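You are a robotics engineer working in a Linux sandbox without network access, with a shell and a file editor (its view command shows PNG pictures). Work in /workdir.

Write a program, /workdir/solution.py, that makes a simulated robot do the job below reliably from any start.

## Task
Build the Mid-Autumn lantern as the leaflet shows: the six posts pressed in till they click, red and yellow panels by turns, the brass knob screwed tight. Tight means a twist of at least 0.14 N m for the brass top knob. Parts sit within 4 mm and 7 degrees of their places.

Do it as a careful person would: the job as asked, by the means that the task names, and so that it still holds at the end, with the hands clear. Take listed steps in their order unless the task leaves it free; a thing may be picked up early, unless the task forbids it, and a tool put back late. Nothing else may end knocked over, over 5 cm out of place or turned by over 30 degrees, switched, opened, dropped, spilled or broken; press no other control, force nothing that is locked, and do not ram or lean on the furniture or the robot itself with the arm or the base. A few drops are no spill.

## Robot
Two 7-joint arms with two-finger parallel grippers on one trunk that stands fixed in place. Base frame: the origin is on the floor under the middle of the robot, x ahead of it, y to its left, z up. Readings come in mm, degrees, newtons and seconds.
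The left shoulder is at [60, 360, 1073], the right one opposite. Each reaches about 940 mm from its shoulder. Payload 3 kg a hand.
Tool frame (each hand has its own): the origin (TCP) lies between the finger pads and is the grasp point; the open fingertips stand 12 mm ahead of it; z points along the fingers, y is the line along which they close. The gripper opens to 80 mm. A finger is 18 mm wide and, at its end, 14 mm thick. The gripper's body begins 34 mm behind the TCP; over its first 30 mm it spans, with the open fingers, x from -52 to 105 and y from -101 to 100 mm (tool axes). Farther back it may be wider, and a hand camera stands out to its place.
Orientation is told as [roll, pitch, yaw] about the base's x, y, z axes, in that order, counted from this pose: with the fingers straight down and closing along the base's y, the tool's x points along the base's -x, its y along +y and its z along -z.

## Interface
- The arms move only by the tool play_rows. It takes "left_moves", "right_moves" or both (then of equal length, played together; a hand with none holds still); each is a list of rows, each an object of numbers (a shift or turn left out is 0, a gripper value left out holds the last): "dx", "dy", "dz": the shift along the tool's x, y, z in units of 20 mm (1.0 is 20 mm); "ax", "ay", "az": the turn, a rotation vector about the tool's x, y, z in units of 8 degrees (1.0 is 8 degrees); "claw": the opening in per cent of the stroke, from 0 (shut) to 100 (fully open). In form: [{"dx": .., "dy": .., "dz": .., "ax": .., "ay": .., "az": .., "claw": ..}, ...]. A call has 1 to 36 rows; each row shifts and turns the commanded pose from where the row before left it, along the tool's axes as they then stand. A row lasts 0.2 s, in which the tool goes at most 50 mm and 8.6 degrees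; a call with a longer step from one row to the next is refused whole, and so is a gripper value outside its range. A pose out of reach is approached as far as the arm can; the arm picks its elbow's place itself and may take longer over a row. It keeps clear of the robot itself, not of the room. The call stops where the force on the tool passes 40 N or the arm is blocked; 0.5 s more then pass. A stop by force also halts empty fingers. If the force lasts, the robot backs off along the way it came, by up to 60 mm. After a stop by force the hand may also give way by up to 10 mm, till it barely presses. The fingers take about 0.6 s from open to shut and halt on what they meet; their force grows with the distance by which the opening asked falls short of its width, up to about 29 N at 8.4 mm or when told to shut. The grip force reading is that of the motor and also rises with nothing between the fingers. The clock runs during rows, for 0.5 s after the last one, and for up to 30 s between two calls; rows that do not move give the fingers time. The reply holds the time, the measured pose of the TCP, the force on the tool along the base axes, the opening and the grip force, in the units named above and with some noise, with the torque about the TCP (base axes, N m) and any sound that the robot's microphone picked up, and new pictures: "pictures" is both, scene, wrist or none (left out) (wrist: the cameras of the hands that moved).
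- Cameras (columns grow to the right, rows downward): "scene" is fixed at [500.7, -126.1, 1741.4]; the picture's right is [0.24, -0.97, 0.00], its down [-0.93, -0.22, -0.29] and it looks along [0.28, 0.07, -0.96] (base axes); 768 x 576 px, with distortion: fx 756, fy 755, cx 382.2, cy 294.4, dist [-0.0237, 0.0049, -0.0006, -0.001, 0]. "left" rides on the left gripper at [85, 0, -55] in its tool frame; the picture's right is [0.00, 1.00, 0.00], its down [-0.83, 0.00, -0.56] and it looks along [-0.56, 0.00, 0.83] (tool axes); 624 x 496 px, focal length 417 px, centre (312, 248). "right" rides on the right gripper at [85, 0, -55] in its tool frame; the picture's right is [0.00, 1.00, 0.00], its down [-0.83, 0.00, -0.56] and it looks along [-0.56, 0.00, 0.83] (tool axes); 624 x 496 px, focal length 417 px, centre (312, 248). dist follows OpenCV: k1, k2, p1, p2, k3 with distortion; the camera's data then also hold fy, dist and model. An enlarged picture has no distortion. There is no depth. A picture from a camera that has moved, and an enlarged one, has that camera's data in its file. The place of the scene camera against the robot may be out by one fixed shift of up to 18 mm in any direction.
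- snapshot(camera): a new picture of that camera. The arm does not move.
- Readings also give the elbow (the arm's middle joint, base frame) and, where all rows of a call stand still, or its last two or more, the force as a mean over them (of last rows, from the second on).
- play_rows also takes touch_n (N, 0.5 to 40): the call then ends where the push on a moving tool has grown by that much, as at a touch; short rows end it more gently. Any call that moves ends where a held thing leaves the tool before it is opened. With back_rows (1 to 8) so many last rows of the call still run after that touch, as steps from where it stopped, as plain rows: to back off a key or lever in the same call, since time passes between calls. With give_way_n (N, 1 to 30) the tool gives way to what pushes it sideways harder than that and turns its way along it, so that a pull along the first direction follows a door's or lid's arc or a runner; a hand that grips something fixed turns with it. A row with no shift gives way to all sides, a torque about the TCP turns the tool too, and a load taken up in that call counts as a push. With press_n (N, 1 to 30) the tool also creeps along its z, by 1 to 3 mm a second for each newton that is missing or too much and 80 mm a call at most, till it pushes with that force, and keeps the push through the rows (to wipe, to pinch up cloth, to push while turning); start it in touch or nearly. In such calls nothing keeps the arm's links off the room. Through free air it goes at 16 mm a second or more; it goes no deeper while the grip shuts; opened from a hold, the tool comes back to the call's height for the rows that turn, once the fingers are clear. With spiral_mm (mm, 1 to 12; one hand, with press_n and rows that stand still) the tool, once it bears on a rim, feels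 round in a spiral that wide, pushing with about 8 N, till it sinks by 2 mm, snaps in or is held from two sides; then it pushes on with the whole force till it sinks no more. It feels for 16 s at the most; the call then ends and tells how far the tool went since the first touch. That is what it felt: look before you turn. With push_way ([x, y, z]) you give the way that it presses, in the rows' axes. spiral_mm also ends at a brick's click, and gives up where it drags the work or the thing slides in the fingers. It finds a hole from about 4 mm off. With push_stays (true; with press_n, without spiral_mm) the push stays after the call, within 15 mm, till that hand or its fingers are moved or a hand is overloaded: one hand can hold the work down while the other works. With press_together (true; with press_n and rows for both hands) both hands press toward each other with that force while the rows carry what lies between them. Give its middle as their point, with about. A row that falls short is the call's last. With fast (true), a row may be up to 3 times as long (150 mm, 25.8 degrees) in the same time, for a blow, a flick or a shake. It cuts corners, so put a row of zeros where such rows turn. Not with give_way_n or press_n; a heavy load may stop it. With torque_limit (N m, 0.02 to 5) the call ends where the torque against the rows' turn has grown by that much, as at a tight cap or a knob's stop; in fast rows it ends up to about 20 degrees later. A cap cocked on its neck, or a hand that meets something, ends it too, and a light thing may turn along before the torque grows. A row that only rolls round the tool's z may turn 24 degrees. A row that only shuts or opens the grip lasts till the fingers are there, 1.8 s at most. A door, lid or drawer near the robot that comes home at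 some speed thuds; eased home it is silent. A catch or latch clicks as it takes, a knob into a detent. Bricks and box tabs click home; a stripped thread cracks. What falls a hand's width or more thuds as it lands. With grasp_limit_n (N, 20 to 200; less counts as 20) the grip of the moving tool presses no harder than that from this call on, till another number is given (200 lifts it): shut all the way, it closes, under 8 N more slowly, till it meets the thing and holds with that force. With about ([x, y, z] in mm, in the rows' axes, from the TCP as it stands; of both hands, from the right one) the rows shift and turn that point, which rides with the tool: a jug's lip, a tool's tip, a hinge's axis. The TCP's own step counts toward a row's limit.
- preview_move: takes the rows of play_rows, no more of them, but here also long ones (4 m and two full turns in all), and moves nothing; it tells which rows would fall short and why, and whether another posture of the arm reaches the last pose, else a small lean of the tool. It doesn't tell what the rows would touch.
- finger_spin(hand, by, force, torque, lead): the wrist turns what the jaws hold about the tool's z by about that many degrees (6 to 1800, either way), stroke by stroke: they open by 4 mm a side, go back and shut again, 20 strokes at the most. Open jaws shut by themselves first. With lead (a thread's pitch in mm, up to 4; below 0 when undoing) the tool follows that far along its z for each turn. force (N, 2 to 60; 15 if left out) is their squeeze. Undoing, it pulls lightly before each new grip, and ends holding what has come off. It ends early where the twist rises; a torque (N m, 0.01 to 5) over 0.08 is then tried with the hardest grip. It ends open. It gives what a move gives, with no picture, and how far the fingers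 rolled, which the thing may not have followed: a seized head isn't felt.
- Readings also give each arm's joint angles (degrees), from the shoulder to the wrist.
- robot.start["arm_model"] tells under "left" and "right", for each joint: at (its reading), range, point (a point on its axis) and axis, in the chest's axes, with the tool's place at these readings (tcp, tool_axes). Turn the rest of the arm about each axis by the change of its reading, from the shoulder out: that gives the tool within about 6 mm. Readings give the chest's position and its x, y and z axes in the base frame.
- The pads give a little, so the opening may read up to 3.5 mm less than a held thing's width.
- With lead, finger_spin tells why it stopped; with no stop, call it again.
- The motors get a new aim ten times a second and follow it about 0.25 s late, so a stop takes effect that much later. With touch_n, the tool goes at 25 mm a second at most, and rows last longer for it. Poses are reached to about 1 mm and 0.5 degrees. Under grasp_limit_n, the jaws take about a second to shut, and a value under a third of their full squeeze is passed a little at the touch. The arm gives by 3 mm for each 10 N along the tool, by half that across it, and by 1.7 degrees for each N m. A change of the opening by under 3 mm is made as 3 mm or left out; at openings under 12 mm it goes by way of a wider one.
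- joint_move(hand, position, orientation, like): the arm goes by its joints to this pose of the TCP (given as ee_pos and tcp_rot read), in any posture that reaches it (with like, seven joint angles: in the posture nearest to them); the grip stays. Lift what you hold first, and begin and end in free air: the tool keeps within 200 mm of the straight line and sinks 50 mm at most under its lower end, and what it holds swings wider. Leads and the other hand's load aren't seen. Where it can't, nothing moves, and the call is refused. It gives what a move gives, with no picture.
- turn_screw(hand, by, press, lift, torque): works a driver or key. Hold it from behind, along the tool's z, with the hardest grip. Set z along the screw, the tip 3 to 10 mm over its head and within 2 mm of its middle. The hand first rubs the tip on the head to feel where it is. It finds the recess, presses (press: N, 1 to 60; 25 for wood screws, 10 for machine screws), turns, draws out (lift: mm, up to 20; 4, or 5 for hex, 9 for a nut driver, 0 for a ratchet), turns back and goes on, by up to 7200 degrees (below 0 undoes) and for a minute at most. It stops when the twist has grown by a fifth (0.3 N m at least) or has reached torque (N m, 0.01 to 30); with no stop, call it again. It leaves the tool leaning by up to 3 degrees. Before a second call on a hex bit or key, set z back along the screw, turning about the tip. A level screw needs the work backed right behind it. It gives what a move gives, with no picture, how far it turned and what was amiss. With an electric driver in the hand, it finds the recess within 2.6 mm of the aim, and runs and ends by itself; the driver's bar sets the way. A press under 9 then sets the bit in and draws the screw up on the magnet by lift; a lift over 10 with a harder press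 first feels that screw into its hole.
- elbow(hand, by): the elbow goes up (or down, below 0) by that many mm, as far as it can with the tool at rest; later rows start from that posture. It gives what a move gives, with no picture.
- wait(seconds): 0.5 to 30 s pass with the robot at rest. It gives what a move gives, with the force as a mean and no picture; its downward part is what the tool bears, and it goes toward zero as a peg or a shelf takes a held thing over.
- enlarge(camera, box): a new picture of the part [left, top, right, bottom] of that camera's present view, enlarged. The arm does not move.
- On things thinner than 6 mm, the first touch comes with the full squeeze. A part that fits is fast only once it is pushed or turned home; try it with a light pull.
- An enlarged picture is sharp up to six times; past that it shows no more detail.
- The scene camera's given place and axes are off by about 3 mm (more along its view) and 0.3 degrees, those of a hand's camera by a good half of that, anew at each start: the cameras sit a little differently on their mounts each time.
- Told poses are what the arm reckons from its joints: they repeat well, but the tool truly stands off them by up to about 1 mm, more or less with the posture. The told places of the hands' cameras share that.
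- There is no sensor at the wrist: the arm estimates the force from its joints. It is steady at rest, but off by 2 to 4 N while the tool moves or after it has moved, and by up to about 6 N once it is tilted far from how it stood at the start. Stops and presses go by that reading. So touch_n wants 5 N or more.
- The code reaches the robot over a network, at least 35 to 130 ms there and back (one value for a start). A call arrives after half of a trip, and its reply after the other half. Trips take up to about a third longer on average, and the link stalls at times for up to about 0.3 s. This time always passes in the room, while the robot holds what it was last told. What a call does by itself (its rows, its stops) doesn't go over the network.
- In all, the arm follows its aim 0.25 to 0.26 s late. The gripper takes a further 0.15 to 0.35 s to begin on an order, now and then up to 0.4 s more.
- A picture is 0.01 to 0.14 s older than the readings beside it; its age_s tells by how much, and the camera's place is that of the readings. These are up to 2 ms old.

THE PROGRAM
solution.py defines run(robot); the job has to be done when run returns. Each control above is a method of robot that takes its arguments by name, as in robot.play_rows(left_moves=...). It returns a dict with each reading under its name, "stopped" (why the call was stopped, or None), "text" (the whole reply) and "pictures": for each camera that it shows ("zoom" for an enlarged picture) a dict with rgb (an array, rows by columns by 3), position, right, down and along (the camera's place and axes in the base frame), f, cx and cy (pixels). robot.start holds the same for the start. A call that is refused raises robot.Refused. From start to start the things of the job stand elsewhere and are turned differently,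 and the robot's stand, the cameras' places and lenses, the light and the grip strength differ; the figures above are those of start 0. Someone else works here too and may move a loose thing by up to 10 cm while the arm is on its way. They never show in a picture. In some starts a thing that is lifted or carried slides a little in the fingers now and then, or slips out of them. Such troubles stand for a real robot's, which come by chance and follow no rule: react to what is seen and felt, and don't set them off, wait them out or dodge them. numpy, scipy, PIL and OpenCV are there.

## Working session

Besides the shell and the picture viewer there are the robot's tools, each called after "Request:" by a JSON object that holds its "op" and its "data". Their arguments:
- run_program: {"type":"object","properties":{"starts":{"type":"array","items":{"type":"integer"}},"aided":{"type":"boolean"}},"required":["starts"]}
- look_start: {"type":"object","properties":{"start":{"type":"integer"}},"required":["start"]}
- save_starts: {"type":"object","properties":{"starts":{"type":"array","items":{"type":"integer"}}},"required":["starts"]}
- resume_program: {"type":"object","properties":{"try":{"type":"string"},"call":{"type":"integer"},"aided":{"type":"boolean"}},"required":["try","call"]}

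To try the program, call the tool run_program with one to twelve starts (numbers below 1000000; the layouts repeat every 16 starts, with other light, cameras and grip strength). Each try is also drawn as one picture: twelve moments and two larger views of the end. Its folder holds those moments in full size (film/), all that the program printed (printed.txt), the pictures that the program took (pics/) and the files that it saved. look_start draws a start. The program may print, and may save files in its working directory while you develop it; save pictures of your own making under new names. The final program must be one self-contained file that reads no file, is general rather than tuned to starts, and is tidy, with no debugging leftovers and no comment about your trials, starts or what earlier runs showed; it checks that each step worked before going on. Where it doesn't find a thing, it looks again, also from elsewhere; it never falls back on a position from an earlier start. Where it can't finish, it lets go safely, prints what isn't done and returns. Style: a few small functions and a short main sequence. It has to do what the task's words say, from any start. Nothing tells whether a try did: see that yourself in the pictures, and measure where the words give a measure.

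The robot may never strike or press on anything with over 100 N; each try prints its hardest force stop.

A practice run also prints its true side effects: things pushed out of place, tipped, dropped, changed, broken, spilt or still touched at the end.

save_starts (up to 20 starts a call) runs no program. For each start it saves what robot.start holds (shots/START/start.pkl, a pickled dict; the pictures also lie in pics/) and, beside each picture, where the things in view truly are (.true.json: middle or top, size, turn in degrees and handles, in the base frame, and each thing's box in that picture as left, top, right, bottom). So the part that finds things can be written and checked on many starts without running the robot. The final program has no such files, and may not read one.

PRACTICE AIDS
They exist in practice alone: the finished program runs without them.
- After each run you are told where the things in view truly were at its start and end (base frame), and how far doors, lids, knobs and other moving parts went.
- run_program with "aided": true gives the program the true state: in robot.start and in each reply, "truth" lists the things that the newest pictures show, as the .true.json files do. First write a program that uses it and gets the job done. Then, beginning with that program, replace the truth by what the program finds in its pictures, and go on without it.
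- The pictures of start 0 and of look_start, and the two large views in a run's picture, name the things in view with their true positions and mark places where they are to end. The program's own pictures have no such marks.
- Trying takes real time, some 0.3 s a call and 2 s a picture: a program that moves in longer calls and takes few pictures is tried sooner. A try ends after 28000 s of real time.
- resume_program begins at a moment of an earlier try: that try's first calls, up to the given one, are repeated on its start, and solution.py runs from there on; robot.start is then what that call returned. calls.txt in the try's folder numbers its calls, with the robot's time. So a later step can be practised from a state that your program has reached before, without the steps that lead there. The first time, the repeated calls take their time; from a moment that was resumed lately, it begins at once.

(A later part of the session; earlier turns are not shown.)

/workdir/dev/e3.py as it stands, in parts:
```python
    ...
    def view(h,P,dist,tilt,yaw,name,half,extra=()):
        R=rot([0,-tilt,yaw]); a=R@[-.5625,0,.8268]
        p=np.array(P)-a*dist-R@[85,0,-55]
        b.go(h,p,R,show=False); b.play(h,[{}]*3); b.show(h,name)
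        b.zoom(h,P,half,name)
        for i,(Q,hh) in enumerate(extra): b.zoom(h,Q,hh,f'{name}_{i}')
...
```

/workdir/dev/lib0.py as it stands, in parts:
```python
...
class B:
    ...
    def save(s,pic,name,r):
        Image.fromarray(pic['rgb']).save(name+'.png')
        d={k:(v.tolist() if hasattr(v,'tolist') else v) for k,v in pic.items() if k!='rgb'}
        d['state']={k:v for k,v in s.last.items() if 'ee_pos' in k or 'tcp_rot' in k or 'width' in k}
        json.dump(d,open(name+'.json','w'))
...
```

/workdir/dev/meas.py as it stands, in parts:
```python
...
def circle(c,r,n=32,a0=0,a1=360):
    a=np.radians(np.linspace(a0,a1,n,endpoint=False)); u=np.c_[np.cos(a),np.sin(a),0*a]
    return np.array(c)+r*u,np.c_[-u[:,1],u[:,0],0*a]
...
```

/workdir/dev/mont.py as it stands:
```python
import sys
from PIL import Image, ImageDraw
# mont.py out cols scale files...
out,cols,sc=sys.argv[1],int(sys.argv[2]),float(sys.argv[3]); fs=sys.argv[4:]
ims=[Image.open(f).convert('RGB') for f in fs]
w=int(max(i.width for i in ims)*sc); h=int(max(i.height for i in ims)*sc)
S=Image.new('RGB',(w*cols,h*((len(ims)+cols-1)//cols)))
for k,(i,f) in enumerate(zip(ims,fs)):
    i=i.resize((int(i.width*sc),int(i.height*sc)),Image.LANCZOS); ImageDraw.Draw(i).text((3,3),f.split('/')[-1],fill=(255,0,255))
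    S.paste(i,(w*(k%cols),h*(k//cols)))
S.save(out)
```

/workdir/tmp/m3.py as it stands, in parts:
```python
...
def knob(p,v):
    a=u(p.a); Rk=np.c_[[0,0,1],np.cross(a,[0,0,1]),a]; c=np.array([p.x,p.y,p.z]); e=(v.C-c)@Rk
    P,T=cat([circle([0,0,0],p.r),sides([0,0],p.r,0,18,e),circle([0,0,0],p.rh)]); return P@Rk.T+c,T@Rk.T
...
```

View /workdir/tmp/s1.png

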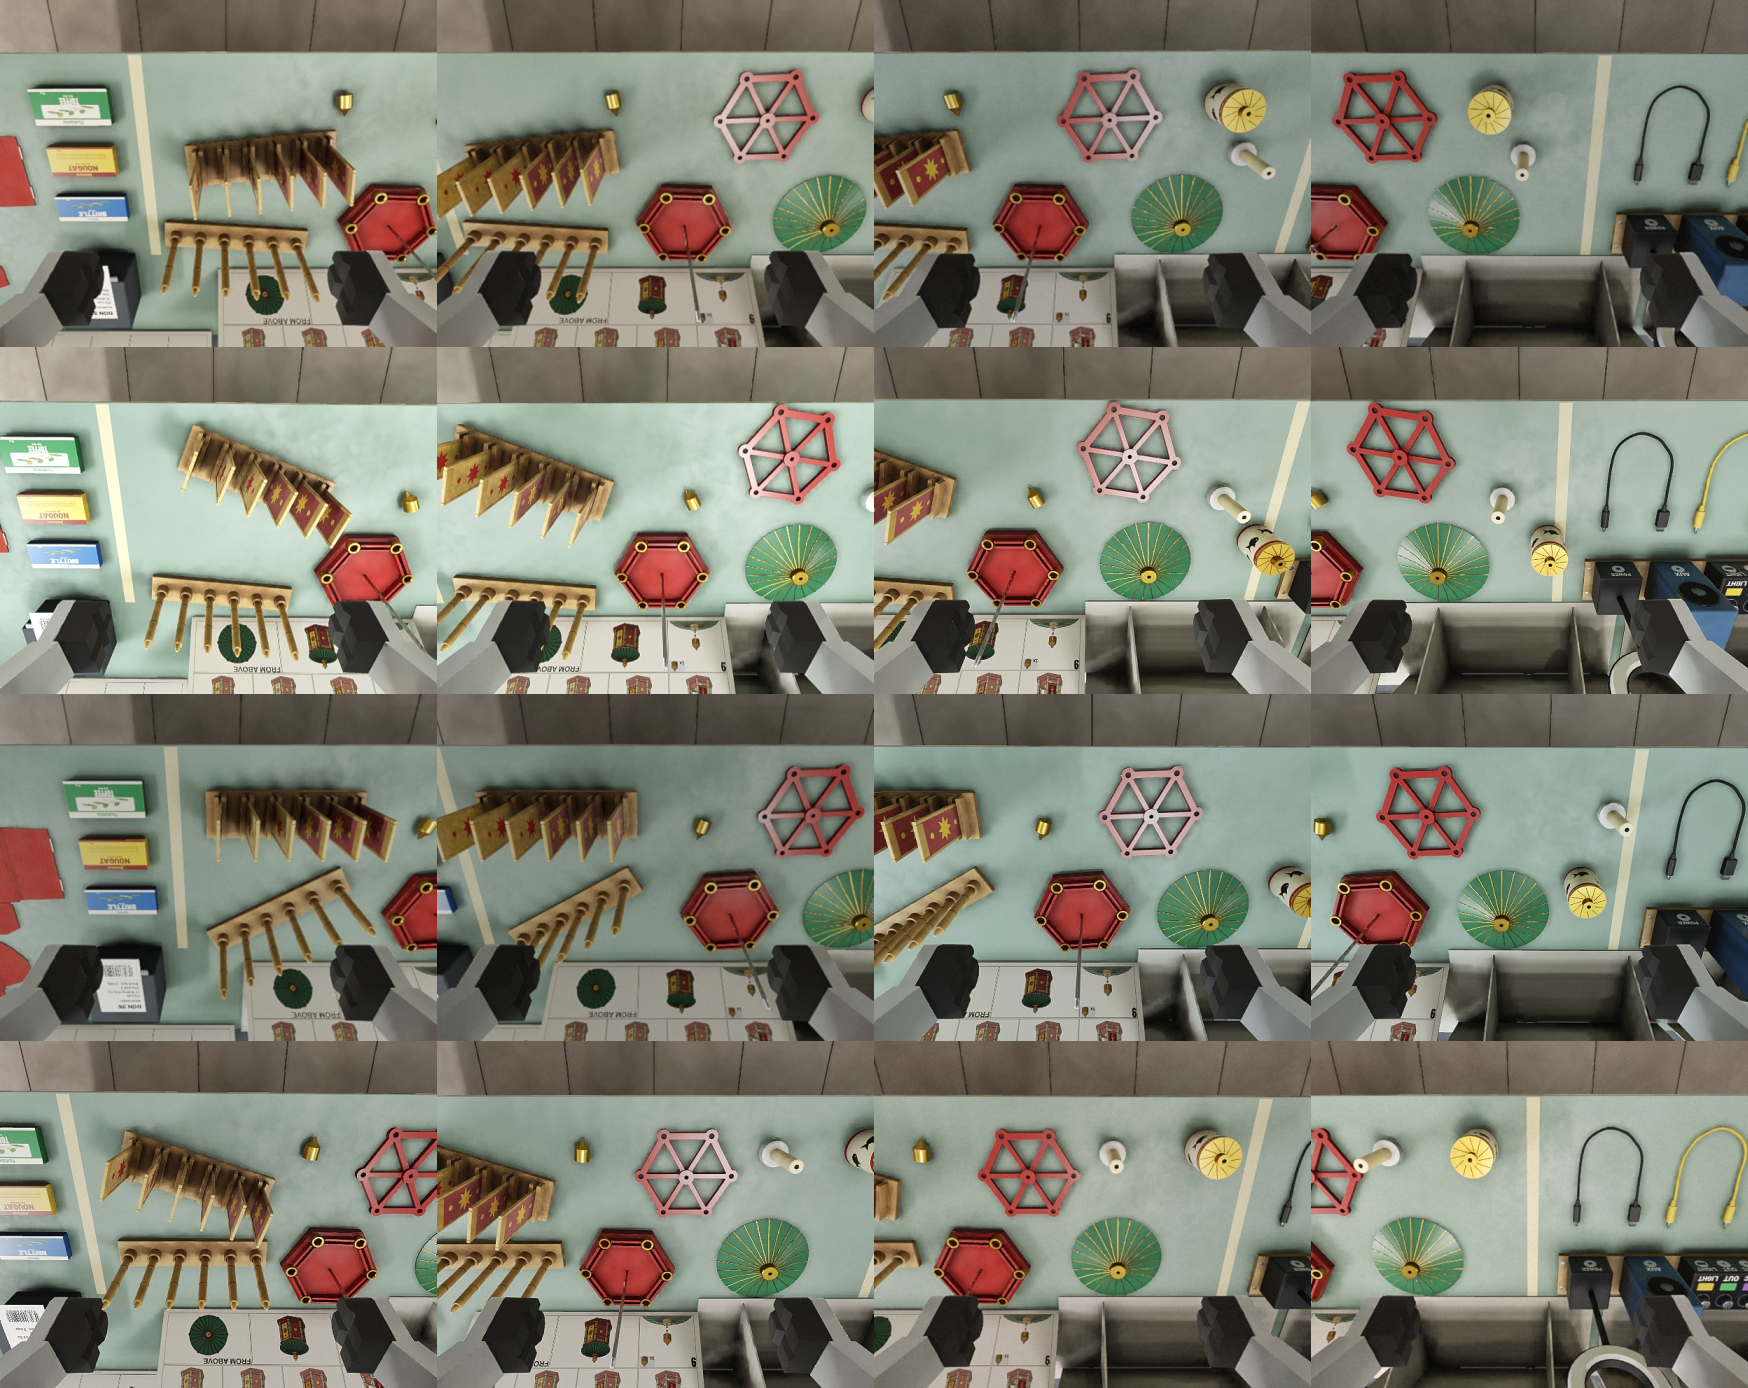

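```bash
cd /workdir; python - <<'E'
import json,pickle,numpy as np,cv2,glob
t=json.load(open('shots/0/pics/000_scene.true.json')); print(str(t)[:900])
S=pickle.load(open('runs/007_start0/survey.pkl','rb')); print({k:(v if k!='rgb' else v.shape) for k,v in S[0][1].items()})
E
cat runs/007_start0/calls.txt | head -8
```

```text
{'time_s': 0.0, 'things': [{'name': 'lantern base', 'centre': [824.0, -41.0, 822.0], 'size': [166.0, 144.0, 204.0], 'yaw': -94.0, 'tilt': 0, 'foot_top_z': [720.0, 924.0], 'box': [314, 231, 427, 344]}, {'name': 'red silk panel', 'centre': [626.0, -97.0, 790.0], 'size': [48.0, 4.0, 116.0], 'yaw': 9.0, 'tilt': 1, 'foot_top_z': [732.0, 848.0], 'box': [372, 402, 379, 452]}, {'name': 'yellow silk panel', 'centre': [644.0, -207.0, 790.0], 'size': [48.0, 4.0, 116.0], 'yaw': 9.0, 'tilt': 1, 'foot_top_z': [732.0, 848.0], 'box': [460, 408, 472, 458]}, {'name': 'red silk panel', 'centre': [632.0, -132.0, 790.0], 'size': [48.0, 4.0, 116.0], 'yaw': 9.0, 'tilt': 1, 'foot_top_z': [732.0, 848.0], 'box': [401, 404, 408, 454]}, {'name': 'shadow drum', 'centre': [664.0, 267.0, 759.0], 'size': [54.0, 54.0, 79.0], 'yaw': 13.0, 'tilt': 0, 'foot_top_z': [720.0, 799.0], 'box': [99, 314, 146, 357]}, {'name': 'yel
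{'position': array([ 527.1,   49.8, 1153.7]), 'right': array([-3.9e-03,  1.0e+00,  7.0e-04]), 'down': array([0.9129, 0.0032, 0.4082]), 'along': array([ 0.4082,  0.0022, -0.9129]), 'f': 416.7, 'cx': 312.0, 'cy': 248.0, 'age_s': 0.085, 'rgb': (496, 624, 3)}
1 1.6 s play_rows
2 3.4 s play_rows
3 4.4 s play_rows
4 4.5 s snapshot
5 6.7 s play_rows
6 7.8 s play_rows
7 7.9 s snapshot
8 9.9 s play_rows
```

```bash
cd /workdir; cat > dev/data.py <<'E'
import json,pickle,numpy as np,glob
def truth(s):
    out={}
    for f in glob.glob(f'/workdir/shots/{s%16}/pics/*.true.json'):
        for t in json.load(open(f))['things']:
            n=t['name']; k=next(k for k in ['base','red','yellow','drum','candle','roof','frame','post','knob','rack',n] if k in n)
            if not any(np.allclose(t['centre'],o['centre']) for o in out.get(k,[])): out.setdefault(k,[]).append(t)
    return out
def survey(s):
    return pickle.load(open(sorted(glob.glob(f'/workdir/runs/*_start{s}/survey.pkl'))[-1],'rb'))
def proj(p,P):
    q=(np.array(P,float)-p['position'])@np.array([p['right'],p['down'],p['along']]).T
    return np.array([p['cx'],p['cy']])+p['f']*q[...,:2]/q[...,2:]
E
cat > tmp/col.py <<'E'
import sys; sys.path.insert(0,'dev')
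from data import *
import cv2
res={}
def ring(c,r,z,n=24,a0=0):
    a=np.radians(a0+np.arange(n)*360/n); return np.c_[c[0]+r*np.cos(a),c[1]+r*np.sin(a),z+0*a]
for s in range(8):
    T=truth(s)
    for h,p in survey(s):
        im=p['rgb'].astype('f4'); tab=np.median(im[90:340].reshape(-1,3),0); print(s,h,tab,end=' | ')
        L=np.log((im+8)/(tab+8))
        def add(k,P):
            uv=proj(p,P); ok=(uv[:,0]>2)&(uv[:,0]<620)&(uv[:,1]>2)&(uv[:,1]<355)
            if ok.sum()>3:
                v=L[uv[ok,1].astype(int),uv[ok,0].astype(int)]; res.setdefault(k,[]).append(np.c_[v[:,1],v[:,0]-v[:,1],v[:,2]-v[:,1]])
        b=T['base'][0]; add('base',ring(b['centre'],35,737)); add('ring',np.vstack([ring(c,8,749,8) for c in ring(b['centre'],68,749,6,b['yaw'])]))
        f=T['frame'][0]; add('frame',ring(f['centre'],58.9,728,6,f['yaw']+30))
        add('roof',ring(T['roof'][0]['centre'],65,729,37)); add('roofhub',ring(T['roof'][0]['centre'],8,762))
        add('drum',ring(T['drum'][0]['centre'],20,787,37)); add('candle',ring(T['candle'][0]['centre'],6,804)); add('cfoot',ring(T['candle'][0]['centre'],15,734))
        for k in ['red','yellow']:
            for t in T[k]:
                a=np.radians(t['yaw']); u=np.array([np.cos(a),np.sin(a),0])
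                if abs(t['centre'][1]-p['position'][1])>60: add(k,np.array([t['centre']+u*x+[0,0,z] for x in(-16,16) for z in (20,30)]))
        for t in T['post']: add('post',np.array([t['centre']+np.array([0,0,z]) for z in range(-30,50,10)]))
        g=np.mgrid[100:340:20,10:620:20].reshape(2,-1); v=L[g[0],g[1]]; v=np.c_[v[:,1],v[:,0]-v[:,1],v[:,2]-v[:,1]]; res.setdefault('table',[]).append(v[np.hypot(v[:,1],v[:,2])<.15])
    print()
for k,v in res.items():
    v=np.vstack(v); print(k.ljust(8),*[np.round(np.percentile(v[:,i],[5,25,50,75,95]),2) for i in range(3)])
E
python tmp/col.py
```

```text
0 left [137. 146. 131.] | 0 left [159. 173. 157.] | 0 right [144. 152. 137.] | 0 right [133. 143. 129.] | 
1 left [134. 144. 132.] | 1 left [137. 148. 136.] | 1 right [151. 158. 141.] | 1 right [163. 173. 155.] | 
2 left [166. 176. 160.] | 2 left [168. 181. 167.] | 2 right [186. 198. 181.] | 2 right [192. 211. 195.] | 
3 left [148. 159. 143.] | 3 left [160. 172. 155.] | 3 right [152. 159. 143.] | 3 right [163. 172. 155.] | 
4 left [161. 171. 157.] | 4 left [161. 175. 163.] | 4 right [138. 146. 136.] | 4 right [147. 157. 147.] | 
5 left [146. 162. 150.] | 5 left [150. 169. 158.] | 5 right [120. 124. 110.] | 5 right [132. 140. 125.] | 
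6 left [155. 163. 147.] | 6 left [169. 180. 165.] | 6 right [149. 158. 144.] | 6 right [150. 158. 144.] | 
7 left [158. 172. 160.] | 7 left [158. 173. 161.] | 7 right [150. 166. 164.] | 7 right [158. 176. 173.] | 
base     [-1.1  -0.96 -0.87 -0.77 -0.59] [0.72 0.91 1.   1.07 1.19] [-0.03 -0.01  0.01  0.02  0.05]
ring     [-1.86 -0.72 -0.17  0.04  0.3 ] [0.08 0.19 0.26 0.42 0.98] [-1.42 -0.73 -0.54 -0.41 -0.12]
frame    [-0.99 -0.8  -0.37 -0.01  0.2 ] [0.15 0.29 0.57 0.91 1.08] [-0.01  0.02  0.05  0.07  0.09]
roof     [-0.43 -0.32 -0.25 -0.16  0.06] [-0.69 -0.53 -0.38 -0.17  0.04] [-0.42 -0.3  -0.25 -0.19 -0.07]
roofhub  [-0.29 -0.2  -0.14  0.02  0.1 ] [0.17 0.21 0.26 0.29 0.31] [-0.97 -0.93 -0.87 -0.81 -0.7 ]
drum     [-0.1   0.1   0.22  0.27  0.32] [0.12 0.16 0.17 0.18 0.24] [-0.85 -0.6  -0.5  -0.39 -0.22]
candle   [-0.16  0.26  0.28  0.31  0.33] [0.06 0.09 0.1  0.11 0.13] [-0.06 -0.02 -0.01 -0.    0.01]
cfoot    [-0.22  0.07  0.16  0.22  0.27] [0.06 0.07 0.08 0.1  0.14] [-0.24  0.03  0.05  0.06  0.08]
red      [-1.65 -1.23 -0.91 -0.67 -0.29] [0.29 0.5  0.66 0.8  0.97] [-0.35 -0.07  0.01  0.03  0.06]
post     [-0.99 -0.81 -0.69 -0.54 -0.38] [0.27 0.3  0.34 0.37 0.42] [-0.7  -0.62 -0.58 -0.52 -0.47]
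table    [-0.41 -0.04  0.03  0.07  0.13] [-0.07 -0.04 -0.02 -0.01  0.05] [-0.04 -0.    0.01  0.02  0.04]
yellow   [-0.5  -0.43 -0.35 -0.22 -0.09] [0.2  0.23 0.25 0.28 0.3 ] [-0.72 -0.6  -0.49 -0.41 -0.3 ]
```

```bash
mkdir -p /workdir/src; cd /workdir; cat > src/a_geometry.py <<'E'
"""Builds the Mid-Autumn lantern: candle, drum, posts, panels, frame, roof, knob.

Lengths are in mm and angles in degrees. The place of a thing is a 4x4 matrix whose origin
is the middle of its foot. A pose of a hand is (x, y, z, yaw, pitch).
"""
import itertools

import cv2
import numpy as np
from scipy.optimize import least_squares
from scipy.spatial.transform import Rotation

TABLE = 720.0
SIXTHS = range(0, 360, 60)


class Trouble(Exception):
    """A step did not work."""


# ---------------------------------------------------------------- geometry

def place(x=0.0, y=0.0, z=0.0, yaw=0.0, pitch=0.0, roll=0.0):
    matrix = np.eye(4)
    matrix[:3, :3] = Rotation.from_euler("xyz", [roll, pitch, yaw], degrees=True).as_matrix()
    matrix[:3, 3] = x, y, z
    return matrix


def tool(pose):
    return place(*pose) @ np.diag([-1.0, 1.0, -1.0, 1.0])


def apply(matrix, points):
    return np.asarray(points, float) @ matrix[:3, :3].T + matrix[:3, 3]


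def heading(vector):
    return np.degrees(np.arctan2(vector[1], vector[0]))


def wrap(angle, period=360):
    return (angle + period / 2) % period - period / 2


def polar(radius, angle, z=0.0):
    angle = np.radians(angle)
    return np.stack(np.broadcast_arrays(radius * np.cos(angle), radius * np.sin(angle), z), -1)


def ring(radius, z, count=12, start=0):
    return polar(radius, start + np.arange(count) * 360 / count, z)


def grid(xs, ys, zs):
    return np.array(list(itertools.product(*map(np.atleast_1d, (xs, ys, zs)))), float)


def unit(vectors):
    return vectors / (np.linalg.norm(vectors, axis=-1, keepdims=True) + 1e-9)

E
cat > src/b_vision.py <<'E'

# ---------------------------------------------------------------- pictures

class View:
    """A picture, with the means to tell where a point shows in it and what colour is there."""

    def __init__(self, picture, white, mount):
        self.told_eye = np.array(picture["position"], float)
        self.told_axes = np.array([picture["right"], picture["down"], picture["along"]], float)
        self.f, self.centre = picture["f"], np.array([picture["cx"], picture["cy"]]) - 0.5
        self.rgb = cv2.GaussianBlur((picture["rgb"] + np.float32(8)) / np.float32(white), (0, 0), 0.9)
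        self.size = np.array(self.rgb.shape[1::-1])
        self.correct(mount)
        r, g, b = np.log(self.rgb).transpose(2, 0, 1)
        above = lambda value, limit, blur: np.clip((value - limit) / blur + 0.5, 0, 1)
        self.colours = {
            "red": above(r - g + 0.9 * np.minimum(b - g, 0), 0.13, 0.08),
            "green": above(g - r, 0.13, 0.1),
            "gold": above(g - b, 0.25, 0.12) * above(r - g, 0.05, 0.08),
            "white": above(g, 0.08, 0.1) * above(r - g, 0.045, 0.04) * above(b - g, -0.25, 0.1),
        }
        self.colours["bare"] = above(-np.hypot(r - g, b - g), -0.13, 0.06) * (1 - self.colours["white"])

    def correct(self, mount):
        self.eye = self.told_eye + mount[:3] @ self.told_axes
        self.axes = Rotation.from_rotvec(mount[3:], degrees=True).as_matrix() @ self.told_axes

    def pixels(self, points):
        local = (points - self.eye) @ self.axes.T
        return self.centre + self.f * local[..., :2] / np.maximum(local[..., 2:], 1)

    def shows(self, pixels):
        """Whether the pixels lie in the picture and above the hand's own fingers."""
        inside = ((pixels >= 1) & (pixels <= self.size - 2)).all(-1)
        across, down = np.moveaxis((pixels - self.centre) / self.f, -1, 0)
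        return inside & ((down < 0.27) | (abs(across) < 0.36))

    def colour(self, name, points):
        """How much each point has the named colour; NaN where it is out of sight."""
        pixels = self.pixels(points)
        u, v = np.moveaxis(np.clip(pixels + 0.5, 0, self.size - 1).astype(int), -1, 0)
        return np.where(self.shows(pixels), self.colours[name][v, u], np.nan)


def table_colour(picture):
    pixels = picture["rgb"][100:350].reshape(-1, 3) + 8.0
    white = np.median(pixels, 0)
    for limit in (0.2, 0.1, 0.07):
        white = np.median(pixels[np.ptp(np.log(pixels / white), axis=1) < limit], 0)
    return white


def likeness(views, marks, spots):
    """For each spot (x, y, yaw): how well the marks (colour, weight, points) match, up to 1."""
    cos, sin = np.cos(np.radians(spots[:, 2:])), np.sin(np.radians(spots[:, 2:]))
    score = 0
    for colour, weight, (x, y, z) in [(c, w, p.T) for c, w, p in marks]:
        points = np.stack(np.broadcast_arrays(
            spots[:, :1] + cos * x - sin * y, spots[:, 1:2] + sin * x + cos * y, TABLE + z), -1)
        found = np.hstack([view.colour(colour, points) for view in views])
        match = np.nansum(found if weight > 0 else 1 - found, 1)
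        score += abs(weight) * match / np.maximum(np.isfinite(found).sum(1), 0.9 * len(x))
    return score / sum(abs(weight) for _, weight, _ in marks)


def search(views, marks, period, area):
    """The place on the table where the marks match best, and how well they do."""
    spots = grid(np.arange(*area[0], 5), np.arange(*area[1], 5), 0)
    colour, _, points = marks[0]
    seed = likeness(views, [(colour, 1, points[:1])], spots)
    spots = spots[seed > 0.3] if seed.max() > 0.3 else spots[:1]
    spots = (spots[:, None] + grid(0, 0, np.arange(0, period, 6))).reshape(-1, 3)
    for step in (2.5, 1.2, 0.6, 0):
        scores = np.hstack([likeness(views, marks, spots[i:i + 4000]) for i in range(0, len(spots), 4000)])
        best = spots[np.argsort(-scores)[:12]]
        around = (-step, 0, step)
        spots = (best[:, None] + grid(around, around, around if period > 6 else 0)).reshape(-1, 3)
    return place(*best[0, :2], TABLE, best[0, 2]), scores.max()

E
cat > src/c_parts.py <<'E'

# ---------------------------------------------------------------- what the parts look like

POST_SEATS = np.arange(-2.5, 3) * 42
PANEL_SEATS = np.arange(-2.5, 3) * 38

# name: (period of its yaw, [(colour, weight, points)]); a weight below 0 means "not this colour"
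MARKS = {
    "base": (60, [("red", 1, np.vstack([ring(20, 17, 3), ring(42, 17), ring(62, 29, 6, 30)])),
                  ("gold", 1, np.vstack([ring(8, 0, 6) + c for c in ring(68, 29, 6)])),
                  ("red", -1, np.vstack([ring(100, 8, 6), ring(86, 8, 6, 30)]))]),
    "frame": (60, [("red", 2, np.vstack([ring(r, 7, 6) for r in (8, 25, 45, 60)] + [ring(59, 7, 6, 30)])),
                   ("bare", 1, np.vstack([ring(38, 4, 6, 30), ring(76, 4, 6, 30)]))]),
    "roof": (1, [("green", 2, np.vstack([ring(73, 5, 17), ring(50, 16, 17)])),
                 ("gold", 0.5, ring(8, 42, 6)), ("green", -1, ring(86, 3, 17))]),
    "drum": (1, [("gold", 1, np.vstack([ring(13, 67, 7), ring(23, 67, 11)])),
                 ("white", 0, ring(20, 67, 3)),
                 ("gold", -1, ring(33, 67)), ("bare", -0.5, ring(18, 5, 6)), ("bare", 0.5, ring(42, 0))]),
    "candle": (1, [("white", 1, np.vstack([ring(6, 84, 6), ring(15, 14, 7)])),
                   ("bare", -1, grid(0, 0, range(10, 80, 10))), ("bare", 1, ring(28, 7))]),
    "knob": (1, [("gold", 1, np.vstack([ring(0, 11, 1), ring(6, 11, 6)])), ("bare", 1, ring(25, 8, 16))]),
    "post rack": (180, [("gold", 1, grid((0, -17, 17), np.arange(-3, 4) * 40, 12)),
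                        ("gold", 2, grid(0, POST_SEATS, (60, 90, 115, 128))),
                        ("gold", -2, grid(0, np.arange(-3, 4) * 42, (100, 125))),
                        ("gold", -1, grid((-30, 30), np.arange(-3, 4) * 45, 6))]),
    "panel rack": (360, [("bare", -1, grid((0, -30, 30), np.arange(-3, 4) * 36, 12)),
                         ("gold", 2, grid((-18, 0, 18), PANEL_SEATS, 126)),
                         ("red", 1, grid((-15, 15), PANEL_SEATS[3:], (85, 105))),
                         ("gold", 1, grid((-15, 15), PANEL_SEATS[:3], (85, 105))),
                         ("bare", 1, np.vstack([grid((-43, 43), np.arange(-3, 4) * 38, 6), grid((-25, 0, 25), (-122, 122), 6)]))]),
}
E
cat > dev/load.py <<'E'
import glob,sys
sys.path.insert(0,'/workdir/dev')
from data import *
from PIL import Image
for f in sorted(glob.glob('/workdir/src/[a-y]_*.py')): exec(compile(open(f).read(),f,'exec'))
def dots(view,rgb,P,col=(0,255,255),r=1):
    for u in view.pixels(np.array(P,float)): cv2.circle(rgb,tuple(int(a) for a in np.clip(u,-99,9999)*16),int(r*16),col,-1,cv2.LINE_AA,4)
def sheet(ims,name,cols=3,sc=.8):
    ims=[cv2.resize(i,(int(624*sc),int(496*sc)),interpolation=cv2.INTER_AREA) for i in ims]
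    while len(ims)%cols: ims.append(ims[0]*0)
    Image.fromarray(np.vstack([np.hstack(ims[i:i+cols]) for i in range(0,len(ims),cols)])).save(name)
E
cat > tmp/t1.py <<'E'
exec(open('/workdir/dev/load.py').read())
import time
for s in range(8):
    T=truth(s); S=survey(s); W={h:np.mean([table_colour(p) for g,p in S if g==h],0) for h in('left','right')}
    V=[View(p,W[h],np.zeros(6)) for h,p in S]; line=[]
    for k,(per,marks) in MARKS.items():
        t=time.time(); M,sc=search(V,marks,per,((570,900),(-520,480)))
        if k in T: e=np.hypot(*(M[:2,3]-T[k][0]['centre'][:2])); ey=wrap(heading(M[:,0])-T[k][0]['yaw'],per)
        elif k=='post rack': e=max(np.min(np.linalg.norm(apply(M,grid(0,POST_SEATS,0))[:,:2]-t['centre'][:2],axis=1)) for t in T['post']); ey=0
        elif k=='panel rack': e=max(np.min(np.linalg.norm(apply(M,grid(0,PANEL_SEATS,0))[:,:2]-t['centre'][:2],axis=1)) for t in T['red']+T['yellow']); ey=wrap(heading(M[:,0])-T['red'][0]['yaw'])
        else: e=ey=0; k+=str(M[:2,3].round())
        line.append(f'{k} {sc:.2f} e{e:.0f}'+(f'/{ey:.0f}' if per>6 else '')+f' {time.time()-t:.0f}s')
    print(s,' | '.join(line))
E
python tmp/t1.py
```

```text
0 base 0.96 e1/-1 1s | frame 1.00 e2/2 0s | roof 0.87 e3 0s | drum 0.93 e3 0s | candle 0.90 e2 0s | knob[ 674. -496.] 0.84 e0 0s | post rack 0.95 e4/0 3s | panel rack 0.71 e28/6 25s
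1 base 0.98 e3/0 1s | frame 1.00 e4/1 0s | roof 0.90 e2 0s | drum 0.96 e4 0s | candle 0.92 e0 0s | knob[ 608. -149.] 0.99 e0 0s | post rack 0.96 e6/0 3s | panel rack 0.71 e31/-2 24s
2 base 0.97 e2/-1 1s | frame 1.00 e6/0 0s | roof 0.91 e3 0s | drum 0.92 e8 0s | candle 0.92 e6 0s | knob[680. -34.] 0.99 e0 0s | post rack 0.97 e2/0 3s | panel rack 0.76 e4/-1 23s
3 base 0.97 e1/0 1s | frame 1.00 e2/1 0s | roof 0.87 e2 0s | drum 0.90 e4 0s | candle 0.95 e2 0s | knob[646. -44.] 1.00 e0 0s | post rack 0.95 e5/0 3s | panel rack 0.66 e57/-24 24s
4 base 0.97 e1/-0 1s | frame 1.00 e2/0 0s | roof 0.91 e2 0s | drum 0.93 e3 0s | candle 0.82 e1 0s | knob[617. -66.] 1.00 e0 0s | post rack 0.95 e5/0 3s | panel rack 0.79 e4/1 24s
5 base 0.98 e3/-0 1s | frame 1.00 e0/1 0s | roof 0.91 e2 0s | drum 0.95 e7 0s | candle 0.88 e4 0s | knob[657. -22.] 1.00 e0 0s | post rack 0.68 e85/0 3s | panel rack 0.68 e28/-7 23s
6 base 0.99 e2/-0 1s | frame 1.00 e3/-1 0s | roof 0.90 e4 0s | drum 0.95 e2 0s | candle 0.92 e2 0s | knob[ 618. -198.] 0.99 e0 0s | post rack 0.97 e5/0 3s | panel rack 0.70 e12/-5 25s
7 base 0.97 e1/1 1s | frame 1.00 e4/-1 0s | roof 0.89 e2 0s | drum 0.96 e4 0s | candle 0.88 e2 0s | knob[616. -99.] 1.00 e0 0s | post rack 0.94 e4/0 3s | panel rack 0.76 e28/-8 23s
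```

```bash
cd /workdir; cat > tmp/t2.py <<'E'
exec(open('/workdir/dev/load.py').read())
for s in range(16):
    T=truth(s); P=sorted(T['red']+T['yellow'],key=lambda t:-t['centre'][1]); c=np.array([t['centre'] for t in P])
    print(s,[(t['name'][0],t['yaw'],t['tilt']) for t in P][:2],np.linalg.norm(np.diff(c,axis=0),axis=1).round(),heading(c[0]-c[-1]).round()-90,''.join(t['name'][0] for t in P),[t['tilt'] for t in P])
E
python tmp/t2.py; ls runs/005_start0 runs/003_start0 | head -100 | tr '\n' ' '; python dev/mont.py tmp/m.png 2 1.0 runs/005_start0/rackA.png runs/005_start0/rackB.png runs/005_start0/postA.png runs/005_start0/baseA.png
```

```text
0 [('r', 9.0, 1), ('r', 9.0, 1)] [36. 37. 38. 37. 41.] 9.0 rrryyy [1, 1, 1, 1, 1, 1]
1 [('r', 6.0, 1), ('r', 6.0, 1)] [35. 38. 38. 38. 40.] 6.0 rrryyy [1, 1, 1, 1, 1, 1]
2 [('r', -21.0, 1), ('r', -21.0, 1)] [35. 38. 39. 38. 41.] -22.0 rrryyy [1, 1, 1, 1, 1, 1]
3 [('r', -19.0, 1), ('r', -19.0, 1)] [36. 38. 38. 38. 40.] -19.0 rrryyy [1, 1, 1, 1, 1, 1]
4 [('r', -19.0, 1), ('r', -19.0, 1)] [36. 38. 38. 38. 40.] -19.0 rrryyy [1, 1, 1, 1, 1, 1]
5 [('r', 0.0, 1), ('r', 0.0, 1)] [36. 38. 38. 38. 40.] 0.0 rrryyy [1, 1, 1, 1, 1, 1]
6 [('r', -18.0, 1), ('r', -18.0, 1)] [36. 38. 38. 38. 40.] -18.0 rrryyy [1, 1, 1, 1, 1, 1]
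7 [('r', 17.0, 1), ('r', 17.0, 1)] [35. 39. 38. 39. 40.] 17.0 rrryyy [1, 1, 1, 1, 1, 1]
8 [('r', 5.0, 1), ('r', 5.0, 1)] [36. 38. 38. 37. 40.] 5.0 rrryyy [1, 1, 1, 1, 1, 1]
9 [('r', -7.0, 1), ('r', -7.0, 1)] [35. 38. 38. 37. 40.] -8.0 rrryyy [1, 1, 1, 1, 1, 1]
10 [('r', 18.0, 1), ('r', 18.0, 1)] [36. 38. 38. 38. 40.] 18.0 rrryyy [1, 1, 1, 1, 1, 1]
11 [('r', -10.0, 1), ('r', -10.0, 1)] [36. 37. 39. 37. 41.] -10.0 rrryyy [1, 1, 1, 1, 1, 1]
12 [('r', -2.0, 1), ('r', -2.0, 1)] [36. 38. 38. 38. 40.] -2.0 rrryyy [1, 1, 1, 1, 1, 1]
13 [('r', 3.0, 1), ('r', 3.0, 1)] [36. 38. 38. 38. 40.] 3.0 rrryyy [1, 1, 1, 1, 1, 1]
14 [('r', 24.0, 1), ('r', 24.0, 1)] [35. 38. 38. 38. 40.] 24.0 rrryyy [1, 1, 1, 1, 1, 1]
15 [('r', -11.0, 1), ('r', -11.0, 1)] [36. 38. 38. 39. 40.] -11.0 rrryyy [1, 1, 1, 1, 1, 1]
runs/003_start0: a0.json a0.png a1.json a1.png a2.json a2.png a3.json a3.png a4.json a4.png a5.json a5.png base0.json base0.png base1.json base1.png calls.txt candle0.json candle0.png drum0.json drum0.png film film.png frame0.json frame0.png hand0.json hand0.png hand1.json hand1.png hand2.json hand2.png knob0.json knob0.png pan0.json pan0.png pics post0.json post0.png post1.json post1.png post2.json post2.png printed.txt roof0.json roof0.png solution.py  runs/005_start0: baseA.json baseA.png baseB.json baseB.png baseC.json baseC.png baseD.json baseD.png baseD_0.json baseD_0.png baseD_1.json baseD_1.png baseE.json baseE.png baseE_0.json baseE_0.png calls.txt candleA.json candleA.png candleB.json candleB.png drumA.json drumA.png drumB.json drumB.png film film.png frameA.json frameA.png frameA_0.json frameA_0.png frameB.json frameB.png frameB_0.json frameB_0.png knobA.json knobA.png knobB.json knobB.png pics postA.json postA.png postA_0.json postA_0.png postA_1.json postA_1.png printed.txt rackA.json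 rackA.png rackA_0.json rackA_0.png 
```

View /workdir/tmp/m.png

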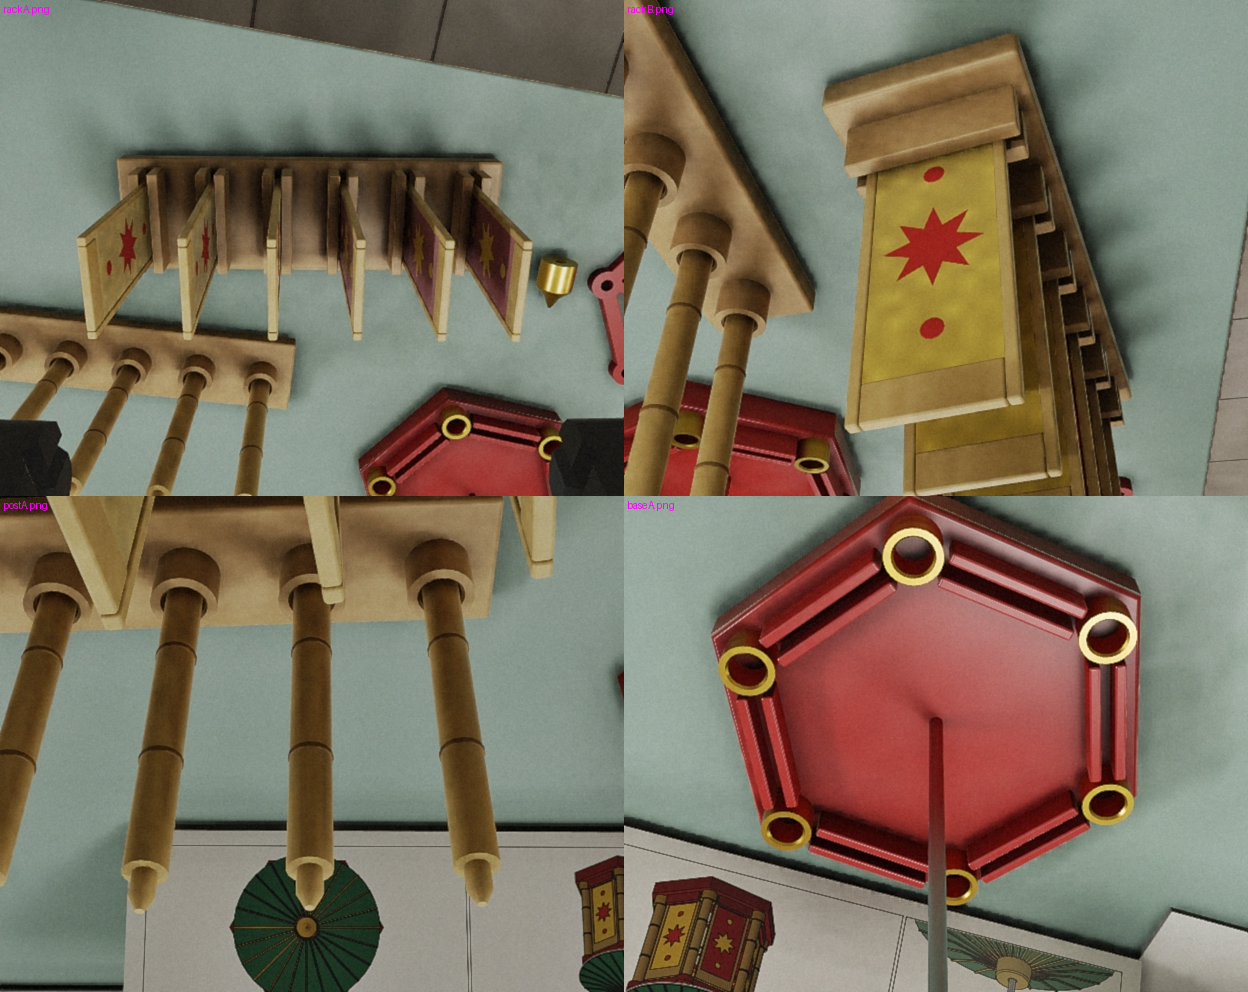

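```bash
cd /workdir; python - <<'E'
import re
s=open('src/b_vision.py').read()
a=s.index('def search(')
s=s[:a]+'''def search(views, marks, period, area):
    """The place on the table where the marks match best, and how well they do."""
    spots = grid(np.arange(*area[0], 5), np.arange(*area[1], 5), 0)
    seed = likeness(views, marks[:1], spots)
    spots = spots[seed > 0.7 * seed.max()]
    spots = (spots[:, None] + grid(0, 0, np.arange(0, period, 6))).reshape(-1, 3)
    for step in (2.5, 1.2, 0.6, 0):
        scores = np.hstack([likeness(views, marks, spots[i:i + 4000]) for i in range(0, len(spots), 4000)])
        best = spots[np.argsort(-scores)[:30]]
        around = (-step, 0, step)
        spots = (best[:, None] + grid(around, around, around if period > 6 else 0)).reshape(-1, 3)
    return place(*best[0, :2], TABLE, best[0, 2]), scores.max()

'''
open('src/b_vision.py','w').write(s)
E
cat > src/c_parts.py <<'E'

# ---------------------------------------------------------------- what the parts look like

POST_SEATS = np.arange(-2.5, 3) * 42
PANEL_SEATS = np.arange(-2.5, 3) * 38

# name: (period of its yaw, [(colour, weight, points)]); a weight below 0 means "not this colour".
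# The first mark holds at any yaw.
MARKS = {
    "base": (60, [("red", 1, np.vstack([ring(20, 17, 3), ring(42, 17)])),
                  ("gold", 1, np.vstack([ring(8, 0, 6) + c for c in ring(68, 29, 6)])),
                  ("red", -1, np.vstack([ring(100, 8, 6), ring(86, 8, 6, 30)]))]),
    "frame": (60, [("red", 0.3, ring(8, 14, 6)),
                   ("red", 2, np.vstack([ring(r, 7, 6) for r in (25, 45, 60)] + [ring(59, 7, 6, 30)])),
                   ("bare", 1, np.vstack([ring(38, 4, 6, 30), ring(76, 4, 6, 30)]))]),
    "roof": (1, [("green", 2, np.vstack([ring(73, 5, 17), ring(50, 16, 17)])),
                 ("gold", 0.5, ring(8, 42, 6)), ("green", -1, ring(86, 3, 17))]),
    "drum": (1, [("gold", 1, np.vstack([ring(13, 67, 7), ring(23, 67, 11)])),
                 ("gold", -1, ring(33, 67)), ("bare", -0.5, ring(18, 5, 6)), ("bare", 0.5, ring(42, 0))]),
    "candle": (1, [("white", 1, np.vstack([ring(6, 84, 6), ring(15, 14, 7)])),
                   ("bare", -1, grid(0, 0, range(10, 80, 10))), ("bare", 1, ring(28, 7))]),
    "knob": (1, [("gold", 1, np.vstack([ring(0, 11, 1), ring(6, 11, 6)])), ("bare", 1, ring(25, 8, 16))]),
    "post rack": (180, [("gold", 0.5, ring(16, 12, 6)),
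                        ("gold", 1, grid((0, -17, 17), np.arange(-3, 4) * 40, 12)),
                        ("gold", 2, grid(0, POST_SEATS, (60, 90, 115, 128))),
                        ("gold", -2, grid(0, np.arange(-3, 4) * 42, (100, 125))),
                        ("gold", -1, grid((-30, 30), np.arange(-3, 4) * 45, 6))]),
    "panel rack": (180, [("bare", -0.5, ring(25, 12, 8)),
                         ("gold", 2, grid((-31, 31), np.arange(-3, 4) * 36, 12)),
                         ("bare", -1, grid((-20, 20), PANEL_SEATS, (60, 100))),
                         ("gold", 1, grid((-20, 0, 20), PANEL_SEATS, 121)),
                         ("bare", 1, grid((-41, 41), np.arange(-3, 4) * 36, 6)),
                         ("bare", 1, grid((-25, 0, 25), (-121, 121), 6))]),
}
E
cat > tmp/t1.py <<'E'
exec(open('/workdir/dev/load.py').read())
import time
ims=[]
for s in range(8):
    T=truth(s); S=survey(s); W={h:np.mean([table_colour(p) for g,p in S if g==h],0) for h in('left','right')}
    V=[View(p,W[h],np.zeros(6)) for h,p in S]; line=[]
    im=S[3][1]['rgb'].copy()
    for k,(per,marks) in MARKS.items():
        if len(sys.argv)>1 and sys.argv[1] not in k: continue
        t=time.time(); M,sc=search(V,marks,per,((570,900),(-520,480)))
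        if k in T: e=np.hypot(*(M[:2,3]-T[k][0]['centre'][:2])); ey=wrap(heading(M[:,0])-T[k][0]['yaw'],per)
        elif k=='post rack': e=max(np.min(np.linalg.norm(apply(M,grid(0,POST_SEATS,0))[:,:2]-t['centre'][:2],axis=1)) for t in T['post']); ey=0
        elif k=='panel rack': e=max(np.min(np.linalg.norm(apply(M,grid(0,PANEL_SEATS,0))[:,:2]-t['centre'][:2],axis=1)) for t in T['red']+T['yellow']); ey=wrap(heading(M[:,0])-T['red'][0]['yaw'],180)
        else: e=ey=0; k+=str(M[:2,3].round())
        if 'rack' in k:
            for c,w,P in marks: dots(V[3],im,apply(M,P),(0,255,255) if (w>0)!=(c=='bare') else (255,0,255),1.5)
        line.append(f'{k} {sc:.2f} e{e:.0f}'+(f'/{ey:.0f}' if per>6 else '')+f' {time.time()-t:.0f}s')
    print(s,' | '.join(line))
    if s in(0,3,5): ims+=[im,(np.dstack([V[3].colours[c] for c in('red','gold','bare')])*255).astype('u1')]
sheet(ims,'tmp/m.png',2,.9)
E
python tmp/t1.py rack
```

```text
0 post rack 0.94 e4/0 1s | panel rack 0.78 e2/1 3s
1 post rack 0.95 e6/0 1s | panel rack 0.80 e6/0 3s
2 post rack 0.97 e3/0 1s | panel rack 0.77 e5/-0 4s
3 post rack 0.94 e5/0 1s | panel rack 0.84 e5/-1 4s
4 post rack 0.94 e5/0 1s | panel rack 0.81 e4/0 4s
5 post rack 0.92 e5/0 1s | panel rack 0.82 e7/0 3s
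6 post rack 0.96 e5/0 1s | panel rack 0.81 e6/1 3s
7 post rack 0.94 e4/0 1s | panel rack 0.82 e6/2 3s
```

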